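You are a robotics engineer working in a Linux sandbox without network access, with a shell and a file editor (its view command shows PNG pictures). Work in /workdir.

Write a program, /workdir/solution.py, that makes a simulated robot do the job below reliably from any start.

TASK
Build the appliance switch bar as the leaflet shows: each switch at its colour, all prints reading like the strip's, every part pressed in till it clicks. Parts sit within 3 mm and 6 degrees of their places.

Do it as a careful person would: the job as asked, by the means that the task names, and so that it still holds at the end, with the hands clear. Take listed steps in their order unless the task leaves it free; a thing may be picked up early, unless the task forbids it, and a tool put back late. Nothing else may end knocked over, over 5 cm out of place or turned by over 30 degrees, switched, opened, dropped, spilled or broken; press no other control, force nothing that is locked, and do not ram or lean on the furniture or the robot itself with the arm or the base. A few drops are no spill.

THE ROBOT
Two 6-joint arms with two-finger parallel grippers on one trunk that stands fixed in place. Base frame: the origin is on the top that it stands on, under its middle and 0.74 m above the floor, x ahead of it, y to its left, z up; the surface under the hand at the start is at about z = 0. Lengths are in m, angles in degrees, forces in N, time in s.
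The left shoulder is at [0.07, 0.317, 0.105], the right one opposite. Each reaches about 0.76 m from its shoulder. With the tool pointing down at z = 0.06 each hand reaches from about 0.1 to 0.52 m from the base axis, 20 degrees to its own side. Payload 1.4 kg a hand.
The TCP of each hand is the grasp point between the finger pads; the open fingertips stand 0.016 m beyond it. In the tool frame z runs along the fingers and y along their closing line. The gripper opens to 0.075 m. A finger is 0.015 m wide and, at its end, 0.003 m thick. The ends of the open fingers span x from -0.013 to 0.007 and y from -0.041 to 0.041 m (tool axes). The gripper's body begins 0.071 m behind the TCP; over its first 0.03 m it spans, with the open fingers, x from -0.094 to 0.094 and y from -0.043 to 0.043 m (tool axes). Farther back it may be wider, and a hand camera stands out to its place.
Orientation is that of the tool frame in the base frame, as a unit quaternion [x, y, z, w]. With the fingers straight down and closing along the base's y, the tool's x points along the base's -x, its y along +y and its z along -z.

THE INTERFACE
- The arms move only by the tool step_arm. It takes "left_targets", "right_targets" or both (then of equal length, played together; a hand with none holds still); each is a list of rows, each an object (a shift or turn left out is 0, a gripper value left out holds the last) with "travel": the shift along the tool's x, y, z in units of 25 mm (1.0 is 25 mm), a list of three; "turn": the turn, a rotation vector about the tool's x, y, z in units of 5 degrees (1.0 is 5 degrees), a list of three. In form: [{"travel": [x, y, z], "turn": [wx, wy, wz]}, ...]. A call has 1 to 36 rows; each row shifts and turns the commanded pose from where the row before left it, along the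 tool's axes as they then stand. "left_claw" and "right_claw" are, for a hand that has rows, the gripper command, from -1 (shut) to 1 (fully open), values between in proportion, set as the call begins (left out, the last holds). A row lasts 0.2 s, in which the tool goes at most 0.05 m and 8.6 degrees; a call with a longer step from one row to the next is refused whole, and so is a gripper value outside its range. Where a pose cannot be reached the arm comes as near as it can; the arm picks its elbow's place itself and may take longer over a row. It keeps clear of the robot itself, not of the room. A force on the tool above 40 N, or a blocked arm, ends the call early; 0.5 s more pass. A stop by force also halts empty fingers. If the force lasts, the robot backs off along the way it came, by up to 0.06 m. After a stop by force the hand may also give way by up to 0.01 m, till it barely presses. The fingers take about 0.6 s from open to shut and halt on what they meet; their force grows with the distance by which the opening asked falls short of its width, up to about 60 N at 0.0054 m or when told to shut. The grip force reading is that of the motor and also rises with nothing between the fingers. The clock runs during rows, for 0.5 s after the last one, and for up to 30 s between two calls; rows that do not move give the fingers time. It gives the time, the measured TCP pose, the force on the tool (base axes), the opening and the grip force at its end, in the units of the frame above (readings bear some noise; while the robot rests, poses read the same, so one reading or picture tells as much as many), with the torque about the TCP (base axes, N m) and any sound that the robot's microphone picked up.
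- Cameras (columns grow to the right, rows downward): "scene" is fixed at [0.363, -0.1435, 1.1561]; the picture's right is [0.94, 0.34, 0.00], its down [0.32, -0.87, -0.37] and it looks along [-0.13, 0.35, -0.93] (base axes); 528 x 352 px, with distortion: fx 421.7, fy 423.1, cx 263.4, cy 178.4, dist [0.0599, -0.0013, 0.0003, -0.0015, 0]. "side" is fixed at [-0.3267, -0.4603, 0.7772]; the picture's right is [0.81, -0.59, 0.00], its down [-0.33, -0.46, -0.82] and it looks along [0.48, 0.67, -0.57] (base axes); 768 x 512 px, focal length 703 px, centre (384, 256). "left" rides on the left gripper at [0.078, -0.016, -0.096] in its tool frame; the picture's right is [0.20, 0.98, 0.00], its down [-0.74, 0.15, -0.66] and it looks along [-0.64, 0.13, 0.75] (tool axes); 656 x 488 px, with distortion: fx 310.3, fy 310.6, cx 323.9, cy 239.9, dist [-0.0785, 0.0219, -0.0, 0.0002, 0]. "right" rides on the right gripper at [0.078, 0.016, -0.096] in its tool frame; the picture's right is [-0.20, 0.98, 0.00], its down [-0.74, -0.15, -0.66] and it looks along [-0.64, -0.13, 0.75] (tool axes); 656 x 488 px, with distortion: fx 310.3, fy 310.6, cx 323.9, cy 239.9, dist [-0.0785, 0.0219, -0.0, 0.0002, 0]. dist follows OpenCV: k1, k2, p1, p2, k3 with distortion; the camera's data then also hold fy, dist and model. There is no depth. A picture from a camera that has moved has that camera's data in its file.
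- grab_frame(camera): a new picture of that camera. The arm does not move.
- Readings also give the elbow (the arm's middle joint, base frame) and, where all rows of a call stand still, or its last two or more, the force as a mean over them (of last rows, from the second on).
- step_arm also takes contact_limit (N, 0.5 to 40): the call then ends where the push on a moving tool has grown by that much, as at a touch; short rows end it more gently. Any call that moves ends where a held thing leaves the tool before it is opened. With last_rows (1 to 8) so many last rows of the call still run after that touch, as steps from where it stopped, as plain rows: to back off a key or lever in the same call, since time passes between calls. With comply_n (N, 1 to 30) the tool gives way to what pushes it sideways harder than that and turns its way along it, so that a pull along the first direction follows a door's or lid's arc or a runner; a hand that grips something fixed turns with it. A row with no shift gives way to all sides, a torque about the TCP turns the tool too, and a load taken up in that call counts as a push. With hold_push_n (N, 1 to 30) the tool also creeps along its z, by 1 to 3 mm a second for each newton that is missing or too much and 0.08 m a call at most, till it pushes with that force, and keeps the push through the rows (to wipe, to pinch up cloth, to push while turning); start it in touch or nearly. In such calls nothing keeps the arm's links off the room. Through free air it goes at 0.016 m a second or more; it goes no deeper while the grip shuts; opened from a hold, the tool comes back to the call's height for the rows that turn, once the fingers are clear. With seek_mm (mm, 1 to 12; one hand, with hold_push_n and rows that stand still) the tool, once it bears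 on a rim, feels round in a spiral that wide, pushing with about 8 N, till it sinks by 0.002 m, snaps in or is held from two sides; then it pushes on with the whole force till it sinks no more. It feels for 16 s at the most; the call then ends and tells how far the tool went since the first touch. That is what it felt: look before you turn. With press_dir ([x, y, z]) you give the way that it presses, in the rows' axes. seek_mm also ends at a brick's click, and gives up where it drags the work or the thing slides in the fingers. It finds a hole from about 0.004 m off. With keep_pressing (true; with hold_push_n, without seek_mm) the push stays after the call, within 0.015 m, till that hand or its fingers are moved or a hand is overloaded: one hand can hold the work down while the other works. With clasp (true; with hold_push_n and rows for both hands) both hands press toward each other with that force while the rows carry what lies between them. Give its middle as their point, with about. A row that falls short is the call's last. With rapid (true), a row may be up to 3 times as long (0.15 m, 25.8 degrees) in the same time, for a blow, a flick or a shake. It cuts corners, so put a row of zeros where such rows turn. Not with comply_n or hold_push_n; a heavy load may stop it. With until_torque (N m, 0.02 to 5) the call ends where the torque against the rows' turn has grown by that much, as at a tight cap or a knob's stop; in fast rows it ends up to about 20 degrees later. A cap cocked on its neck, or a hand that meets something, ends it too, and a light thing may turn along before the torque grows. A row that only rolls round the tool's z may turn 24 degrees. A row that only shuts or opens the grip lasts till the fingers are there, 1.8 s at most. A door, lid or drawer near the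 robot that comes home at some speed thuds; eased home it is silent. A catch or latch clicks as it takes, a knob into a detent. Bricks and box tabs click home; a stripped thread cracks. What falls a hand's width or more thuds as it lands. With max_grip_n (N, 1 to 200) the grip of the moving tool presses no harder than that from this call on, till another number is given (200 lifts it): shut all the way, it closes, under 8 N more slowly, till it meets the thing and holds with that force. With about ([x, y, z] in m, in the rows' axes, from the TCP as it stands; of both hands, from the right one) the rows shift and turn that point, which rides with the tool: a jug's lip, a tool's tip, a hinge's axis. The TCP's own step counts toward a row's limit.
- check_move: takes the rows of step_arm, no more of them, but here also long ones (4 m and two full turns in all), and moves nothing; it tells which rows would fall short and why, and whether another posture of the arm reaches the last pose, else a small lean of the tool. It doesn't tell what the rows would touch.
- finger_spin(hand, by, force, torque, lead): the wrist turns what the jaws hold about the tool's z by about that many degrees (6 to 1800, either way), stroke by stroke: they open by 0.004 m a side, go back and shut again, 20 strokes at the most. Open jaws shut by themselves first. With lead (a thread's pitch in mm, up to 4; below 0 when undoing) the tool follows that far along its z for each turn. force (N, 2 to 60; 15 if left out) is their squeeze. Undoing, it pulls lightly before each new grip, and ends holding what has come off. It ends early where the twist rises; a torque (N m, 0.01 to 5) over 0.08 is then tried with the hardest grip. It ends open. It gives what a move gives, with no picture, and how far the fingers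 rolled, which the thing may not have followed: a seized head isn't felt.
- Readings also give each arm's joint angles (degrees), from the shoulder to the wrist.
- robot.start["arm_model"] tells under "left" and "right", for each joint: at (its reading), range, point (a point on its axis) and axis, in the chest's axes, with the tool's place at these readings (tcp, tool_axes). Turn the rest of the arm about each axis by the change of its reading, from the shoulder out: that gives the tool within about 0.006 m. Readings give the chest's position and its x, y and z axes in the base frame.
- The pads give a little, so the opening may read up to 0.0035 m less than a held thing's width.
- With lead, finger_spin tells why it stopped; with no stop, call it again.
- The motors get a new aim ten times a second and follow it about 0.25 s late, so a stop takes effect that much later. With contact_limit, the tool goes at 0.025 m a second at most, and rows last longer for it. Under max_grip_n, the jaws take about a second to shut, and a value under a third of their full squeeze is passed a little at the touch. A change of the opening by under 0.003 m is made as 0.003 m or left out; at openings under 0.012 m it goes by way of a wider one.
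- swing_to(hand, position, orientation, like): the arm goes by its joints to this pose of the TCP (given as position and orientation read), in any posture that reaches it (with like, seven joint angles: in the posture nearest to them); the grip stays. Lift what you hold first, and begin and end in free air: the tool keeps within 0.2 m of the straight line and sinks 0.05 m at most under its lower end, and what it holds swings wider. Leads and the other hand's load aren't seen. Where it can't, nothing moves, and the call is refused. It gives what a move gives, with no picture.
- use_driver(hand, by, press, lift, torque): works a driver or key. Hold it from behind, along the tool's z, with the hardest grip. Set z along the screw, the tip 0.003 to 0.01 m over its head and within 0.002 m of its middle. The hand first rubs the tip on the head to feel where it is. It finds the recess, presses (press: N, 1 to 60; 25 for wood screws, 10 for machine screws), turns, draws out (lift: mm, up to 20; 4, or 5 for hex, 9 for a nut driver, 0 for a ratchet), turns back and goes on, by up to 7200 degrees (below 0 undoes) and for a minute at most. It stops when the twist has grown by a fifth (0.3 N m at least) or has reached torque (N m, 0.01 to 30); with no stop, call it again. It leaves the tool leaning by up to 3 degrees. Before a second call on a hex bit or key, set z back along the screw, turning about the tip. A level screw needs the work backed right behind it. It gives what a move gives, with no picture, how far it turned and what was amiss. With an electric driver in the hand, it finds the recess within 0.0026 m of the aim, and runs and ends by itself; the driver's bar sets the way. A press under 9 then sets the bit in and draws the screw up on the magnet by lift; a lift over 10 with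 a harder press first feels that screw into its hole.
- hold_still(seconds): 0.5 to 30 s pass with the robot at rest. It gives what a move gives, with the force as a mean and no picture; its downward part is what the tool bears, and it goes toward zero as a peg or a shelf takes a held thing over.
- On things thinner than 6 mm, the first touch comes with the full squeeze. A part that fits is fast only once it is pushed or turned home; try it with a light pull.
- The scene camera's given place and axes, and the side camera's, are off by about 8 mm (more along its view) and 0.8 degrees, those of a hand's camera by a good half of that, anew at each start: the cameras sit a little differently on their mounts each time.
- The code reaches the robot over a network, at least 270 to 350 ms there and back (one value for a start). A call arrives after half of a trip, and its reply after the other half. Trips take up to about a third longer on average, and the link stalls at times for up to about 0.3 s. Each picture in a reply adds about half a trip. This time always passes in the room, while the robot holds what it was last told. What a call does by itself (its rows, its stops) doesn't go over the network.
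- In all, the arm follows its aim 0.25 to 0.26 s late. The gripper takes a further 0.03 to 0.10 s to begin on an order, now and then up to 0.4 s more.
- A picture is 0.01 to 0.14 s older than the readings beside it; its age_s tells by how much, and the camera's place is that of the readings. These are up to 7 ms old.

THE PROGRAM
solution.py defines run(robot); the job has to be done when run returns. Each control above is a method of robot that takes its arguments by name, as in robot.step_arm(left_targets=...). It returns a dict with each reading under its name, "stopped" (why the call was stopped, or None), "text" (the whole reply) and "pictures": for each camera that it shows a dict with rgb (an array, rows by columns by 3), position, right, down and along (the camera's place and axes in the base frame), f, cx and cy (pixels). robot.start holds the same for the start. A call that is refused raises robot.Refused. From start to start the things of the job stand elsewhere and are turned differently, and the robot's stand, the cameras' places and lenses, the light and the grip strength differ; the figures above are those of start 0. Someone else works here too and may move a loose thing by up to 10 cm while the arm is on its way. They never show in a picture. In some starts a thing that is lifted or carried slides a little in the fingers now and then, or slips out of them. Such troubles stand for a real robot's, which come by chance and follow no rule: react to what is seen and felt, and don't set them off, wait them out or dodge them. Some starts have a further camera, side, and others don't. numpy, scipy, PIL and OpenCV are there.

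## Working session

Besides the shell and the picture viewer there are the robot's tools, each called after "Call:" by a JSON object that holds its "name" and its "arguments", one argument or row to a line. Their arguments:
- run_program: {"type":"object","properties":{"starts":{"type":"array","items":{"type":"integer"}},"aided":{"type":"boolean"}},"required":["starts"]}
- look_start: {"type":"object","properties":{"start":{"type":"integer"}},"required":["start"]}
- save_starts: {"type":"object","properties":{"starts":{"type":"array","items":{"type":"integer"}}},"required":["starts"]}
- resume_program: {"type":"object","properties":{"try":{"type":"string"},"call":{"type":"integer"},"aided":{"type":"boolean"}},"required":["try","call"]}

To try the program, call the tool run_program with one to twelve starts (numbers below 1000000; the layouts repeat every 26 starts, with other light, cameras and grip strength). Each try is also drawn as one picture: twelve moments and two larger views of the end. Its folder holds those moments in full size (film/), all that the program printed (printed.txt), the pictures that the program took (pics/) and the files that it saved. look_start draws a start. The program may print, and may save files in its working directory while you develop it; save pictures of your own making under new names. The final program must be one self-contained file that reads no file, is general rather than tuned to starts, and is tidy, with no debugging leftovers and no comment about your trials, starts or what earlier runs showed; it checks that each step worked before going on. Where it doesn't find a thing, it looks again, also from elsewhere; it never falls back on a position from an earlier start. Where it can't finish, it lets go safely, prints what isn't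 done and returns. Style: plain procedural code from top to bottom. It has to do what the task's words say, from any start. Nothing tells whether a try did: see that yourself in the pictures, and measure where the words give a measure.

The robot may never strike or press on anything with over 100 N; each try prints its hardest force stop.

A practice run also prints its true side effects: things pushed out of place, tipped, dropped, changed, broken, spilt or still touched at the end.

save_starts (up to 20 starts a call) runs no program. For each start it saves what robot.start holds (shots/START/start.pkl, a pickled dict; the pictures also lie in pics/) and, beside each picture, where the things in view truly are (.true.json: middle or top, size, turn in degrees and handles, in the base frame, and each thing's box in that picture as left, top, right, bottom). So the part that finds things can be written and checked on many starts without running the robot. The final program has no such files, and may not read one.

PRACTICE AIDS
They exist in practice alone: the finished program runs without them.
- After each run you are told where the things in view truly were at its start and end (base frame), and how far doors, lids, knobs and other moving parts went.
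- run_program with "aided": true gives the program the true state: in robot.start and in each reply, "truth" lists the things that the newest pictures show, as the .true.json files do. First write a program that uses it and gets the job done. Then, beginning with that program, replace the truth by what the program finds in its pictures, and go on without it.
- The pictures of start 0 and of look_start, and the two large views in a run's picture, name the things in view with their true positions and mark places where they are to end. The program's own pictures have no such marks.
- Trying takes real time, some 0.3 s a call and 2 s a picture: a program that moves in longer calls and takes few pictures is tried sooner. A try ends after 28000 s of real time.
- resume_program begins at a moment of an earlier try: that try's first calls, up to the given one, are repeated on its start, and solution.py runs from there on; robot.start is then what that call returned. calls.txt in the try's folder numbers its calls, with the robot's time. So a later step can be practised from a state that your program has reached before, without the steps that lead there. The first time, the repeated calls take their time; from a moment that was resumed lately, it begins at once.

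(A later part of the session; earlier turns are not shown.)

```bash
cd /workdir; ls; wc -l src/*; cat mk.sh; cat dev.py; cat src/1_geometry.py
```

```text
__pycache__
a1.py
a2.py
a3.py
a4.py
a5.py
cal.pkl
chk.py
dev.py
dv.py
e1.py
e2.py
e3.py
e4.py
e5.py
e6.py
ef.py
fing.pkl
k1.py
kin0.py
lg.sh
m1.py
m10.py
m11.py
m2.py
m3.py
m4.py
m4.txt
m5.py
m6.py
m7.py
m8.py
m9.py
mk.sh
modfit.pkl
mont.py
pics
pv.py
runs
scan2.pkl
seed.py
shots
solution.py
src
start0
t1.py
t10.py
t2.py
t3.py
t4.py
t5.py
t6.py
t7.py
t8.py
t9.py
tr.py
v
x1.py
x2.py
x3.py
  224 src/1_geometry.py
  302 src/2_arm.py
  362 src/3_vision.py
  130 src/4_search.py
  132 src/5_planning.py
  132 src/6_handling.py
   74 src/7_job.py
 1356 total
#!/bin/bash
# mk.sh [extra files]: builds solution.py with the development hooks
cat src/[1-9]*.py "$@" dev.py > solution.py && python -m py_compile solution.py && wc -l solution.py


# ==== development hooks (not part of the final program)
import pickle as _pk, time as _tm, traceback as _tb, copy as _cp, atexit as _ax
np.set_printoptions(suppress=True, linewidth=200, precision=1)
_LOG = []; _TXT = open('dev.txt', 'w'); _N = [0]
def dbg(*a):
    print('[%d %.0fs v%d]' % (_N[0], job.reading['time'] if job.reading else 0, len(_LOG) - 1), *a, file=_TXT, flush=True)
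class _Spy:
    def __init__(s, r): s._r = r; s.start = r.start; s.Refused = r.Refused
    def __getattr__(s, k):
        def f(**kw):
            _N[0] += 1; r = getattr(s._r, k)(**kw)
            if k == 'grab_frame': s.pic = r['pictures'][kw['camera']]
            else:
                known = ('time', 'left_', 'right_', 'chest', 'left joints', 'right joints')
                extra = [l for l in r['text'].split('\n') if l and not l.startswith(known)]
                if extra or r['stopped']: dbg('  REPLY', k, r['stopped'], '|', extra, [x for x in r if not x.startswith(known) and x not in ('text', 'stopped', 'pictures')])
            return r
        return f
_look = look
def look(hand):
    v = _look(hand); p = dict(job.robot.pic); p['rgb'] = cv2.imencode('.png', p['rgb'])[1]
    _LOG.append(dict(pic=p, tool=v.tool, camera=v.camera, placed=v.placed, doubt=v.doubt, screens=v.screens, hand=_cp.copy(hand), hands={k: _cp.copy(h) for k, h in job.hands.items()},
                     parts=[_cp.copy(x) for x in job.parts], held=[x is hand.held for x in job.parts], call=_N[0], bias=v.bias))
    dbg('look', hand.name, 'at', v.tool[:3, 3], 'q', hand.q.round(), 'placed' if v.placed else 'doubt %s' % v.doubt, 'bias', untwist(v.bias))
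    return v
def _parts():
    for p in job.parts: dbg('   part', p.kind, p.pose[:3, 3], 'z', p.pose[:3, 2], 'y', p.pose[:3, 1], 'score %.2f' % p.score, 'col %d' % p.colour_seen, p.print_seen, 'FITTED' if p.fitted else '')
_run = run
def run(robot):
    t = _tm.time()
    try: _run(_Spy(robot))
    except Exception:
        dbg(_tb.format_exc()); print(_tb.format_exc()[-500:])
    finally:
        _parts(); dbg('real time %.0f cpu %.0f' % (_tm.time() - t, _tm.process_time())); _pk.dump(_LOG, open('views.pkl', 'wb'))
"""Builds the appliance switch bar: grommets, grid frame, switches, fuses, face plate.

Lengths are in mm, angles in degrees, and a pose is a 4 x 4 matrix. Everything is planned in
the frame of the bar, which is found in the pictures: the origin lies on the bench under the
box's middle, x runs along the bar the way the strip reads, y is the strip's "up", z is up.
Parts are found by fitting their edges to the hand cameras' pictures. Each sight of the bar
also improves a model of how far the arm truly is from its readings.
"""
from types import SimpleNamespace as Record

import cv2
import numpy as np
from numpy.linalg import inv, norm
from scipy.spatial.transform import Rotation

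job = Record(robot=None, reading=None, hands={}, parts=[], clicks=0, strip=[[] for _ in range(8)],
             random=np.random.default_rng(0))


class Trouble(Exception):
    """A step did not work out; the caller looks again and makes a new plan."""


# ---------------------------------------------------------------- poses and solids

def turn(axis, degrees):
    angle = np.radians(np.asarray(degrees, float))
    k = "xyz".index(axis)
    i, j = (k + 1) % 3, (k + 2) % 3
    pose = np.zeros(angle.shape + (4, 4))
    pose[..., k, k] = pose[..., 3, 3] = 1
    pose[..., i, i] = pose[..., j, j] = np.cos(angle)
    pose[..., j, i], pose[..., i, j] = np.sin(angle), -np.sin(angle)
    return pose


def shift(x, y, z):
    offset = np.stack(np.broadcast_arrays(x, y, z), -1)
    pose = np.tile(np.eye(4), offset.shape[:-1] + (1, 1))
    pose[..., :3, 3] = offset
    return pose


def twist(six):
    """The pose for a shift and a rotation vector."""
    six = np.asarray(six, float)
    pose = shift(six[..., 0], six[..., 1], six[..., 2])
    pose[..., :3, :3] = Rotation.from_rotvec(np.radians(six[..., 3:])).as_matrix()
    return pose


def untwist(pose):
    rotation = np.degrees(Rotation.from_matrix(pose[..., :3, :3]).as_rotvec())
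    return np.concatenate([pose[..., :3, 3], rotation], -1)


def carry(pose, points):
    return np.asarray(points, float) @ np.swapaxes(pose[..., :3, :3], -1, -2) + (
        pose[:3, 3] if pose.ndim == 2 else pose[..., None, :3, 3])


def raised(pose, height):
    return shift(0, 0, height) @ pose


def lattice(*axes):
    return np.stack(np.meshgrid(*axes, indexing="ij"), -1).reshape(-1, len(axes)).astype(float)


def rectangle(x0, x1, y0, y1, z):
    return np.array([(x0, y0, z), (x1, y0, z), (x1, y1, z), (x0, y1, z)], float)


def circle(x, y, z, radius, sides=16):
    angle = np.arange(sides) * 2 * np.pi / sides
    radius = radius / np.cos(np.pi / sides)
    return np.c_[x + radius * np.cos(angle), y + radius * np.sin(angle), np.full(sides, z)]


def taper(low, high):
    """A solid is its eight corners; this one spans two level rectangles."""
    return np.r_[rectangle(*low), rectangle(*high)]


def block(x0, x1, y0, y1, z0, z1):
    return taper((x0, x1, y0, y1, z0), (x0, x1, y0, y1, z1))


def drum(radius, z0, z1, slabs=6):
    a, b = radius * np.cos(np.pi / 2 / slabs), radius * np.sin(np.pi / 2 / slabs)
    return list(carry(turn("z", np.arange(slabs) * 180 / slabs), block(-a, a, -b, b, z0, z1)))


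def outline(corners):
    return list(zip(corners, np.roll(corners, -1, 0)))


def wires(solid):
    return outline(solid[:4]) + outline(solid[4:]) + list(zip(solid[:4], solid[4:]))


def spread_along(edges, spacing):
    """Points along edges, and the edges' directions at them."""
    points, directions = [], []
    for a, b in np.array(edges, float):
        count = max(1, round(norm(b - a) / spacing))
        points += [a + (b - a) * (k + 0.5) / count for k in range(count)]
        directions += [(b - a) / norm(b - a)] * count
    return np.array(points), np.array(directions)


def faces(solids):
    """The solids' bounding planes, as 6 x solids x 4; inside is below zero."""
    quads = np.asarray(solids)[:, [(0, 1, 2, 3), (4, 5, 6, 7), (0, 1, 5, 4), (1, 2, 6, 5), (2, 3, 7, 6), (3, 0, 4, 7)]]
    normals = np.cross(quads[:, :, 2] - quads[:, :, 0], quads[:, :, 3] - quads[:, :, 1])
    middles = quads.mean(2)
    outward = np.sign((normals * (middles - middles.mean(1, keepdims=True))).sum(2, keepdims=True))
    normals *= outward / norm(normals, axis=2, keepdims=True)
    return np.concatenate([normals, -(normals * middles).sum(2, keepdims=True)], 2).swapaxes(0, 1)


def heights(planes, points):
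    return (planes[..., :3] @ np.transpose(points) + planes[..., 3:]).astype(np.float32)


def distance(planes, points):
    return heights(planes, points).max(0).min(0)


def hidden(planes, points, eye, grown=-0.15):
    """Which points the solids, grown by so much, hide from the eye."""
    here, there = heights(planes, points) - grown, heights(planes, [eye]) - grown
    with np.errstate(divide="ignore", invalid="ignore"):
        crossing = here / (here - there)
    return (np.where(here > 0, crossing, 0).max(0) < np.where(there > 0, crossing, 1).min(0)).any(0)


# ---------------------------------------------------------------- the parts and the bench

def make_shape(solids, edges, spacing, hull=None):
    points, directions = spread_along(edges, spacing)
    hull = solids if hull is None else hull
    skin = np.r_[np.concatenate(hull), spread_along(sum(map(wires, hull), []), 6 * spacing)[0]]
    return Record(solids=np.array(solids), planes=faces(solids), points=points, directions=directions,
                  hull=np.array(hull), skin=skin)


SLOTS = (np.arange(8) - 3.5) * 26
BOX_TOP, FLOOR = 47.9, 21.8
GRID_THICK, PLATE_THICK = 8.5, 9.0
FLANGE, BODY = 10.3, 22.2
CAP, STEM = 8.0, 7.0


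def bar_shape():
    board, box = block(-159.9, 159.9, -54.9, 54.9, 0, 18), block(-127.9, 127.9, -25.8, 25.8, 18, BOX_TOP)
    solids = [board, block(-109, 109, -23.2, 23.2, 18, FLOOR),
              block(-127.9, 127.9, -25.8, -23.2, 18, BOX_TOP), block(-127.9, 127.9, 23.2, 25.8, 18, BOX_TOP),
              block(-127.9, -109, -25.8, 25.8, 18, BOX_TOP), block(109, 127.9, -25.8, 25.8, 18, BOX_TOP)]
    edges = wires(board) + wires(box) + outline(rectangle(-109, 109, -23.2, 23.2, BOX_TOP))
    edges += outline(rectangle(-110.2, 110.2, -52.1, -31.8, 18))
    for x in SLOTS[::2]:
        edges += outline(rectangle(x - 11.1, x + 11.1, -40, -33.3, 18))
    for x in (-60, 60):
        edges += outline(circle(x, 0, FLOOR, 10))
    return make_shape(solids, edges, 4)


def frame_shape(length, width, thick, windows, holes=()):
    """A flat frame, its origin in the middle of its underside."""
    whole = block(-length, length, -width, width, 0, thick)
    side = windows[0][3]
    ribs = np.r_[-length, np.ravel([window[:2] for window in windows]), length].reshape(-1, 2)
    solids = [block(-length, length, -width, -side, 0, thick), block(-length, length, side, width, 0, thick)]
    solids += [block(a, b, -width, width, 0, thick) for a, b in ribs]
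    edges = wires(whole) + sum((outline(rectangle(*window, thick)) for window in windows), [])
    edges += sum((outline(circle(x, y, thick, 2.7, 8)) for x, y in holes), [])
    return make_shape(solids, edges, 3.5, [whole] if holes else None)


def module_shape(face):
    """Its origin lies under the flange, z points out of the face and y is the print's "up"."""
    flange, body = block(-12.4, 12.4, -19, 19, 0, FLANGE), block(-10.2, 10.2, -16.45, 16.45, -BODY, 0)
    rocker = block(-9.65, 9.65, -14.4, 14.4, FLANGE, FLANGE + 3)
    edges = wires(flange) + wires(body)[:4] + wires(body)[8:]
    if face == "rocker":
        return make_shape([flange, body, rocker], edges + wires(rocker)[4:], 2)
    if face == "label":
        edges += outline(rectangle(-8.7, 8.7, -14.6, 14.6, FLANGE + 0.25))
    return make_shape([flange, body], edges, 2, [flange, body, rocker])


def grommet_shape():
    """Its origin lies under the cap."""
    edges = outline(circle(0, 0, CAP, 13, 32)) + outline(circle(0, 0, 0, 13, 32)) + outline(circle(0, 0, -STEM, 9.5, 24))
    return make_shape(drum(13, 0, CAP) + drum(9.5, -STEM, 0), edges, 2.5, drum(13, 0, CAP, 4) + drum(9.5, -STEM, 0, 2))


BAR = bar_shape()
SHAPES = dict.fromkeys(("red", "yellow", "green", "blue"), module_shape("rocker"))
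SHAPES.update(
    fuse=module_shape("label"), module=module_shape(None), grommet=grommet_shape(),
    grid=frame_shape(129, 27, GRID_THICK, [(x - 10.9, x + 10.9, -17, 17) for x in SLOTS], [(-117, 0), (117, -12), (117, 12)]),
    plate=frame_shape(134, 29, PLATE_THICK, [(-104.5, 104.5, -19.6, 19.6)]))
FRAMES = ("grid", "plate")
MODULES = ("red", "yellow", "green", "blue", "fuse", "module")

# The ways a part can rest on the bench.
UPRIGHT = shift(0, 0, BODY)
ON_SIDE = shift(0, 0, 12.35) @ turn("y", -84.4)
MODULE_RESTS = [ON_SIDE, UPRIGHT, shift(0, 0, 18.9) @ turn("x", 83.5), shift(0, 0, FLANGE + 2) @ turn("y", 180)]
GROMMET_RESTS = [shift(0, 0, STEM)]

# What stands round the bar: the rack, three leaflet stands and the neighbouring job's place.
RACK = [block(-275, 275, 125, 145, 0, 6)] + [block(x - 9, x + 9, 99, 171, 0, 12) for x in (-260, -50, 50, 260)]
RACK_PLACES = {"grid": shift(-155, 135, 12), "plate": shift(155, 135, 12)}
FURNITURE = [
    taper((-480, -48, 192, 385, 0), (-480, -48, 345, 360, 275)),
    taper((396, 830, 192, 385, 0), (396, 830, 345, 360, 275)),
    taper((-44, 387, 372, 390, 0), (-44, 387, 228, 245, 276)), block(-44, 387, 193, 390, 0, 6),
    *[taper((x - 8, x + 8, 198, 380, 0), (x - 8, x + 8, 258, 270, 215)) for x in (47, 298)],
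    block(417, 463, -53, -7, 0, 36), block(465, 620, -70, 75, 0, 24), block(450, 600, 90, 170, 0, 74),
    block(690, 900, -170, 200, 0, 280)]
BENCH = (-490, 450, -330, 190)
```

```bash
cd /workdir; cat src/2_arm.py
```

```text
# ---------------------------------------------------------------- the arms

LIMITS = np.array([(-140, 140), (-86, 116), (4, 173), (-86.5, 86.5), (-86, 86), (-116, 116)])
FRICTION = np.array([0.3, 0.6, 0.5, 0.32, 0.4, 0.32])  # how far each joint trails its command
EFFORT = np.array([1.2, 1.2, 1, 0.8, 0.7, 0.6])
FOLDED = np.array([0, -15, 100, 80, 0, 0.0])
DOWN = turn("y", 180)
# How large an arm's errors may be: joint offsets, sag, stand, tool and link lengths.
ERROR_SIZES = np.r_[1, 1, 1, 3, 1.5, 2.5, 0.5, 0.7, 1.2, 0.3, 0.7, 0.3, 20, 20, 6, 0.6, 0.6, 1.5,
                    1, 1, 1, 0.2, 0.2, 0.2, 1.5, 1.5, 1.5]


def chain(q, longer=(0, 0, 0)):
    """Upper arm, forearm, wrist and tool in the frame of the arm's foot."""
    upper = turn("z", q[..., 0]) @ shift(20, 0, 0) @ turn("y", q[..., 1])
    fore = upper @ shift(0, 0, 264 + longer[0]) @ turn("y", q[..., 2])
    wrist = fore @ shift(-60, 0, 245 + longer[1]) @ turn("y", q[..., 3])
    tool = wrist @ shift(0, 0, 74 + longer[2]) @ turn("x", q[..., 4]) @ turn("z", q[..., 5]) @ shift(44, 0, 166.2)
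    return upper, fore, wrist, tool


def unchain(tool):
    """The joint angles for a pose in the frame of the arm's foot; past reach, the elbow leaves its range."""
    x, y, z = np.moveaxis((tool @ [-44, 0, -166.2, 1])[..., :3], -1, 0)
    swing = np.degrees(np.arctan2(y, x))
    axes = turn("z", -swing) @ tool
    pitch = np.arctan2(axes[..., 0, 2], axes[..., 2, 2]) % (2 * np.pi)
    yaw, roll = -np.arcsin(np.clip(axes[..., 1, 2], -1, 1)), np.arctan2(axes[..., 1, 0], axes[..., 1, 1])
    out, up, fore = np.hypot(x, y) - 20 - 74 * np.sin(pitch), z - 74 * np.cos(pitch), np.hypot(60, 245)
    cosine = (out ** 2 + up ** 2 - 264 ** 2 - fore ** 2) / (2 * 264 * fore)
    bend = np.arccos(np.clip(cosine, -1, 1))
    shoulder = np.arctan2(out, up) - np.arctan2(fore * np.sin(bend), 264 + fore * np.cos(bend))
    elbow = np.where(cosine < 0.985, bend + np.arctan2(60, 245), 0)
    return np.stack([swing, *np.degrees([shoulder, elbow, pitch - shoulder - elbow, yaw, roll])], -1)


def links(hand, q, errors=None):
    """Where the links truly are, in the bar's frame, when the joints read q."""
    errors = hand.errors if errors is None else errors
    angles = np.radians(np.moveaxis(q, -1, 0))
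    upper, fore, pitch = np.cumsum(angles[1:4], 0)
    on_wrist = np.sin(pitch) / 2
    on_elbow = on_wrist + 0.84 * np.sin(fore - 0.24)
    loads = np.stack([on_elbow + 0.88 * np.sin(upper), on_elbow, on_wrist, np.cos(angles[5]),
                      np.sin(angles[4]), np.sin(angles[5])], -1)
    sag = (loads * errors[6:12]) @ np.eye(6)[[1, 2, 3, 3, 4, 4]]
    *arm, tool = (hand.stand @ twist(errors[12:18]) @ link for link in chain(q + errors[:6] + sag, errors[24:]))
    return *arm, tool @ twist(errors[18:24])


def tool_at(hand, q):
    return links(hand, q)[3]


def joints_for(hand, tool):
    """The joint readings that truly bring the tool to this pose."""
    to_foot = inv(hand.stand @ twist(hand.errors[12:18]))
    ideal = unchain(to_foot @ tool)
    q = ideal - hand.errors[:6]
    for _ in range(2):
        q = q + np.clip(ideal - unchain(to_foot @ tool_at(hand, q)), -3, 3)
    return np.where(ideal[..., 2:3] > 0, q, 999)


def slack(q):
    """Degrees left to the nearest joint limit."""
    return np.minimum(q - LIMITS[:, 0], LIMITS[:, 1] - q).min(-1)


def sensitivity(hand, q):
    """How the tool's pose, in its own axes, changes with each of the arm's errors."""
    nudged = [links(hand, q, hand.errors + step)[3] for step in np.eye(len(ERROR_SIZES)) * 0.01]
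    return untwist(inv(tool_at(hand, q)) @ np.array(nudged)).T / 0.01


def learn(hand, q, tool, noise):
    """Kalman update of the arm's errors from a sighting of the tool's true pose."""
    before = hand.errors
    for _ in range(2):
        slope = sensitivity(hand, q)
        gain = hand.doubt @ slope.T @ inv(slope @ hand.doubt @ slope.T + noise)
        hand.errors = before + gain @ (untwist(inv(tool_at(hand, q)) @ tool) + slope @ (hand.errors - before))
    hand.doubt = hand.doubt - gain @ slope @ hand.doubt


def set_up_hand(name):
    side = 1 if name == "left" else -1
    foot = np.add(job.reading["arm_model"][name]["point"][0], job.reading["chest position"]) * 1000
    foot = shift(foot[0], foot[1], job.reading["chest position"][2] * 1000)
    mount = shift(78, -16 * side, -96.8)
    mount[:3, :3] = Rotation.from_matrix(np.transpose(
        [(0.2025 * side, 0.9793, 0), (-0.7387, 0.153 * side, -0.6565), (-0.643, 0.133 * side, 0.7543)])).as_matrix()
    job.hands[name] = Record(name=name, side=side, foot=foot, stand=foot, mount=mount, errors=0 * ERROR_SIZES,
                             doubt=np.diag(ERROR_SIZES ** 2), calibrated=False, command=None, held=None, grip=None)


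def take_reading(reading):
    job.reading = reading
    job.clicks += any(sound in str(reading.get("heard")) for sound in ("snap", "click"))
    for hand in job.hands.values():
        hand.read = shift(*np.multiply(reading[hand.name + "_position"], 1000))
        hand.read[:3, :3] = Rotation.from_quat(reading[hand.name + "_orientation"]).as_matrix()
        hand.q = unchain(inv(hand.foot) @ hand.read)
        hand.width = reading[hand.name + "_gripper_width"] * 1000
    return reading


# ---------------------------------------------------------------- keeping clear

# A finger's sections: z, back, front and thickness.
FINGER = np.array([(16, -5, 7.6, 2.8), (-12, -28.5, 7.8, 7.5), (-46, -58, 8, 22), (-62, -75, 9, 25)])


def gripper_solids(width):
    pieces = [taper((b0, f0, 0, t0, z0), (b1, f1, 0, t1, z1))
              for (z0, b0, f0, t0), (z1, b1, f1, t1) in zip(FINGER, FINGER[1:])]
    finger = np.array(pieces) + (0, width / 2, 0)
    return np.r_[finger, finger * (1, -1, 1), [block(-94, 12, -62, 62, -100, -61)]]


def gripper_balls(hand, width):
    """Balls (x, y, z, radius) in the tool's frame that cover fingers, body and camera."""
    balls = []
    for z in (16, 12, 7, 2, -3, -7, -12, -22, -34, -46, -60):
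        back, front, thick = (np.interp(-z, -FINGER[:, 0], FINGER[:, k]) for k in (1, 2, 3))
        section = [(front, 0), (front, thick), (back, 0), (back, thick * 0.6), ((back + front) / 2, thick * 0.8)][:4 + (z < -5)]
        balls += [(x, side * (width / 2 + y), z, (16 - z) / 30) for x, y in section for side in (-1, 1)]
    balls += [(x, y, -84, 17) for x in (-79, -42, -2) for y in (-35, 0, 35)]
    balls += [(-44, 0, z, 42) for z in (-120, -150, -180)]
    balls += [(*hand.mount[:3, 3] + (4, 0, -5), 23), (45, -10 * hand.side, -108, 14), (15, -5 * hand.side, -112, 14)]
    return np.array(balls)


def arm_solids(hand, q):
    """Foot, upper arm, forearm and wrist."""
    upper, fore, wrist, _ = links(hand, q)
    foot = hand.stand @ twist(hand.errors[12:18])
    return [carry(foot, block(-38, 38, -102, 102, -105, -100)), *carry(foot, np.array(drum(46, -105, -45, 3))),
            carry(foot @ turn("z", q[0]), block(-40, 58, -42, 42, -45, 40)), carry(upper, block(-34, 34, -36, 36, 0, 305)),
            carry(fore, block(-95, 35, -40, 40, -35, 280)), carry(wrist, block(-105, 40, -45, 45, -40, 180))]


def surroundings(hand, but=None):
    """All solids that the hand could meet, except one part and its own arm."""
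    other = job.hands["right" if hand.name == "left" else "left"]
    mast = carry(hand.stand @ inv(hand.foot), block(-48, 48, -48, 48, 0, 800))
    solids = [*BAR.solids, *RACK, *FURNITURE, mast, *arm_solids(other, other.q),
              carry(tool_at(other, other.q), block(-100, 105, -70, 70, -130, 25))]
    for part in job.parts:
        if part is not but and part is not hand.held:
            solids += list(carry(part.pose, SHAPES[part.kind].hull))
    return solids


def clearance(hand, q, planes, width, load=None):
    """For each posture, the least gap from the hand (with the load's points) and arm to everything else."""
    upper, fore, wrist, tool = links(hand, q)
    balls = gripper_balls(hand, width)
    if load is not None:
        balls = np.r_[balls, np.c_[load, np.zeros(len(load))]]
    hand_points = carry(tool, balls[:, :3])
    arm_points = [carry(wrist, [(0, 0, 0), (-50, 0, 35), (-68, 0, 74)]), carry(fore, [(-60, 0, z) for z in (40, 110, 180)]),
                  carry(upper, [(0, 0, 264)])]
    points = np.concatenate([hand_points, *arm_points], 1)
    radii = np.r_[balls[:, 3], 45, 42, 46, 45, 42, 42, 55]
    gaps = np.minimum(distance(planes, points.reshape(-1, 3)).reshape(len(q), -1), points[..., 2]) - radii
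    foot = hand.stand @ twist(hand.errors[12:18])
    on_foot, on_arm = carry(inv(foot), hand_points), carry(inv(upper), hand_points)
    to_foot = np.maximum(norm(on_foot[..., :2], axis=2) - 46, on_foot[..., 2] + 20)
    on_arm[..., 2] -= np.clip(on_arm[..., 2], 0, 264)
    to_arm = np.maximum(norm(on_arm[..., ::2], axis=2) - 35, np.abs(on_arm[..., 1]) - 42)
    return np.minimum(gaps.min(1), (np.minimum(to_foot, to_arm) - balls[:, 3]).min(1))


def load_points(hand):
    return None if hand.held is None else carry(hand.grip, SHAPES[hand.held.kind].skin)


# ---------------------------------------------------------------- moving

def claw_for(width):
    return float(np.clip(width / 37.5 - 1, -1, 1))


def anchor(hand):
    """Makes the commanded pose known, which it is not at the start or after a stop."""
    if hand.command is None:
        hand.aim, hand.lean = np.clip(hand.q, LIMITS[:, 0], LIMITS[:, 1]), np.zeros(6)
        command = hand.foot @ chain(hand.aim)[3]
        take_reading(job.robot.swing_to(hand=hand.name, position=(command[:3, 3] / 1000).tolist(),
                                        orientation=Rotation.from_matrix(command[:3, :3]).as_quat().tolist()))
        hand.command = command


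def step(hand, rows, claw=None, **options):
    options[hand.name + "_targets"] = [{"travel": (row[:3] / 25).tolist(), "turn": (row[3:] / 5).tolist()} for row in rows]
    if claw is not None:
        options[hand.name + "_claw"] = claw
    reading = take_reading(job.robot.step_arm(**options))
    if reading["stopped"] or "hold_push_n" in options:
        hand.command = None
    return reading


def follow(hand, postures, pace=1.0, claw=None):
    """Moves the joints through the postures, leading each by its friction and easing in and out."""
    anchor(hand)
    commands = [hand.command]
    for q in postures:
        start = hand.aim + hand.lean * FRICTION
        hand.lean = np.where(np.abs(q - hand.aim) > 0.04, np.sign(q - hand.aim), hand.lean)
        hand.aim = q
        path = hand.foot @ chain(np.linspace(start, q + hand.lean * FRICTION, 9))[3]
        pieces = untwist(inv(path[:-1]) @ path[1:])
        length = 8 * max(norm(pieces[:, :3], axis=1).max() / (46 * pace), norm(pieces[:, 3:], axis=1).max() / 8)
        share = np.r_[0.5, np.ones(int(np.ceil(length)) - 1), 0.35, 0.15] if length > 0.5 else np.ones(1)
        share = (np.cumsum(share) / share.sum())[:, None]
        commands += list(hand.foot @ chain(start + share * (q + hand.lean * FRICTION - start))[3])
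    hand.command = commands[-1]
    rows = untwist(inv(commands[:-1]) @ np.array(commands[1:]))
    for first in range(0, len(rows), 36):
        reading = step(hand, rows[first:first + 36], claw)
        if reading["stopped"]:
            raise Trouble("the arm was stopped: %s" % reading["stopped"])


def glide(hand, tool, pace=0.5, claw=None):
    """A short straight move of the tool."""
    anchor(hand)
    start = tool_at(hand, hand.aim)
    way = untwist(inv(start) @ tool)
    pieces = int(norm(way[:3]) // 35) + 1
    postures = joints_for(hand, start @ twist(np.outer(np.arange(1, pieces + 1) / pieces, way)))
    if slack(postures).min() < -4:
        raise Trouble("a pose is out of reach")
    follow(hand, np.clip(postures, LIMITS[:, 0] - 0.8, LIMITS[:, 1] + 0.8), pace, claw)


def nudge(hand, point, offset, roll=0):
    """Shifts a point of the tool by a small offset, using the joints that follow small steps best."""
    joints = [1, 3, 4]
    q = hand.aim + np.eye(6)[5] * (roll if abs(roll) > 0.08 else 0)
    tools = tool_at(hand, q + np.r_[np.zeros((1, 6)), np.eye(6)[joints] * 0.01])
    offset = offset - carry(tools[0], point) + carry(tool_at(hand, hand.aim), point)
    slope = (carry(tools[1:], [point])[:, 0] - carry(tools[0], point)).T / 0.01
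    change = np.linalg.solve(slope.T @ slope + 0.05 * np.eye(3), slope.T @ offset)
    change[np.abs(change) * norm(slope, axis=0) < (0.5, 0.15, 0.15)] = 0
    q[joints] += np.clip(change, -2, 2)
    follow(hand, [np.clip(q, LIMITS[:, 0] - 0.8, LIMITS[:, 1] + 0.8)])


def settle(hand, tool, within):
    """Trims the tool's position by the readings."""
    for _ in range(3):
        offset = tool[:3, 3] - tool_at(hand, hand.q)[:3, 3]
        if norm(offset) < within or norm(offset) > 7:
            break
        nudge(hand, (0, 0, 0), offset)
    return norm(tool[:3, 3] - tool_at(hand, hand.q)[:3, 3])


def clear_route(hand, goal, width, margin, extra):
    """The shortest way to a posture over up to two stops that keeps the margin, except near its ends."""
    planes, load = faces(surroundings(hand)), load_points(hand)
    ends = np.array([hand.aim, goal])
    tools = tool_at(hand, ends)
    room = clearance(hand, ends, planes, width, load)
    lifted = joints_for(hand, np.concatenate([raised(tools, height) for height in (25, 55, 90)]))
    folded = np.where([1, 0, 0, 0, 0, 1], ends, FOLDED)
    stops = np.r_[lifted, folded, (ends + folded) / 2, [(ends.mean(0) + folded.mean(0) * share) / (1 + share) for share in (0.3, 1)]]
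    stops = np.r_[stops, stops[job.random.integers(6, len(stops), extra)] + job.random.normal(0, 10 + extra / 8, (extra, 6))]
    stops = np.r_[ends, stops[slack(stops) > 0]]
    checked = {}

    def clear(a, b):
        if (a, b) not in checked:
            q = np.linspace(stops[a], stops[b], int(norm((stops[a] - stops[b]) * EFFORT) / 2.5) + 3)
            away = norm(tool_at(hand, q)[:, None, :3, 3] - tools[:, :3, 3], axis=2)
            needed = np.minimum((room - 1.5 + away / 5).min(1), margin)
            checked[a, b] = (clearance(hand, q, planes, width, load) >= needed).all()
        return checked[a, b]

    between = range(2, len(stops))
    lengths = norm((stops[:, None] - stops) * EFFORT, axis=2) + 10
    routes = [(0, 1)] + [(0, a, 1) for a in between] + [(0, a, b, 1) for a in between for b in between if a != b]
    for route in sorted(routes, key=lambda route: lengths[route[:-1], route[1:]].sum()):
        legs = list(zip(route, route[1:]))
        if all(clear(a, b) for a, b in [legs[0], legs[-1]] + legs):
            return stops[list(route[1:])]
    return None


def travel(hand, goal, width=None):
    """Goes to a posture by a clear way, and sets the fingers to a width."""
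    anchor(hand)
    for margin, extra in ((16, 24), (16, 90), (8, 90)):
        route = clear_route(hand, goal, max(width or 0, hand.width), margin, extra)
        if route is not None:
            return follow(hand, route, claw=None if width is None else claw_for(width))
    raise Trouble("no clear way for the arm")
```

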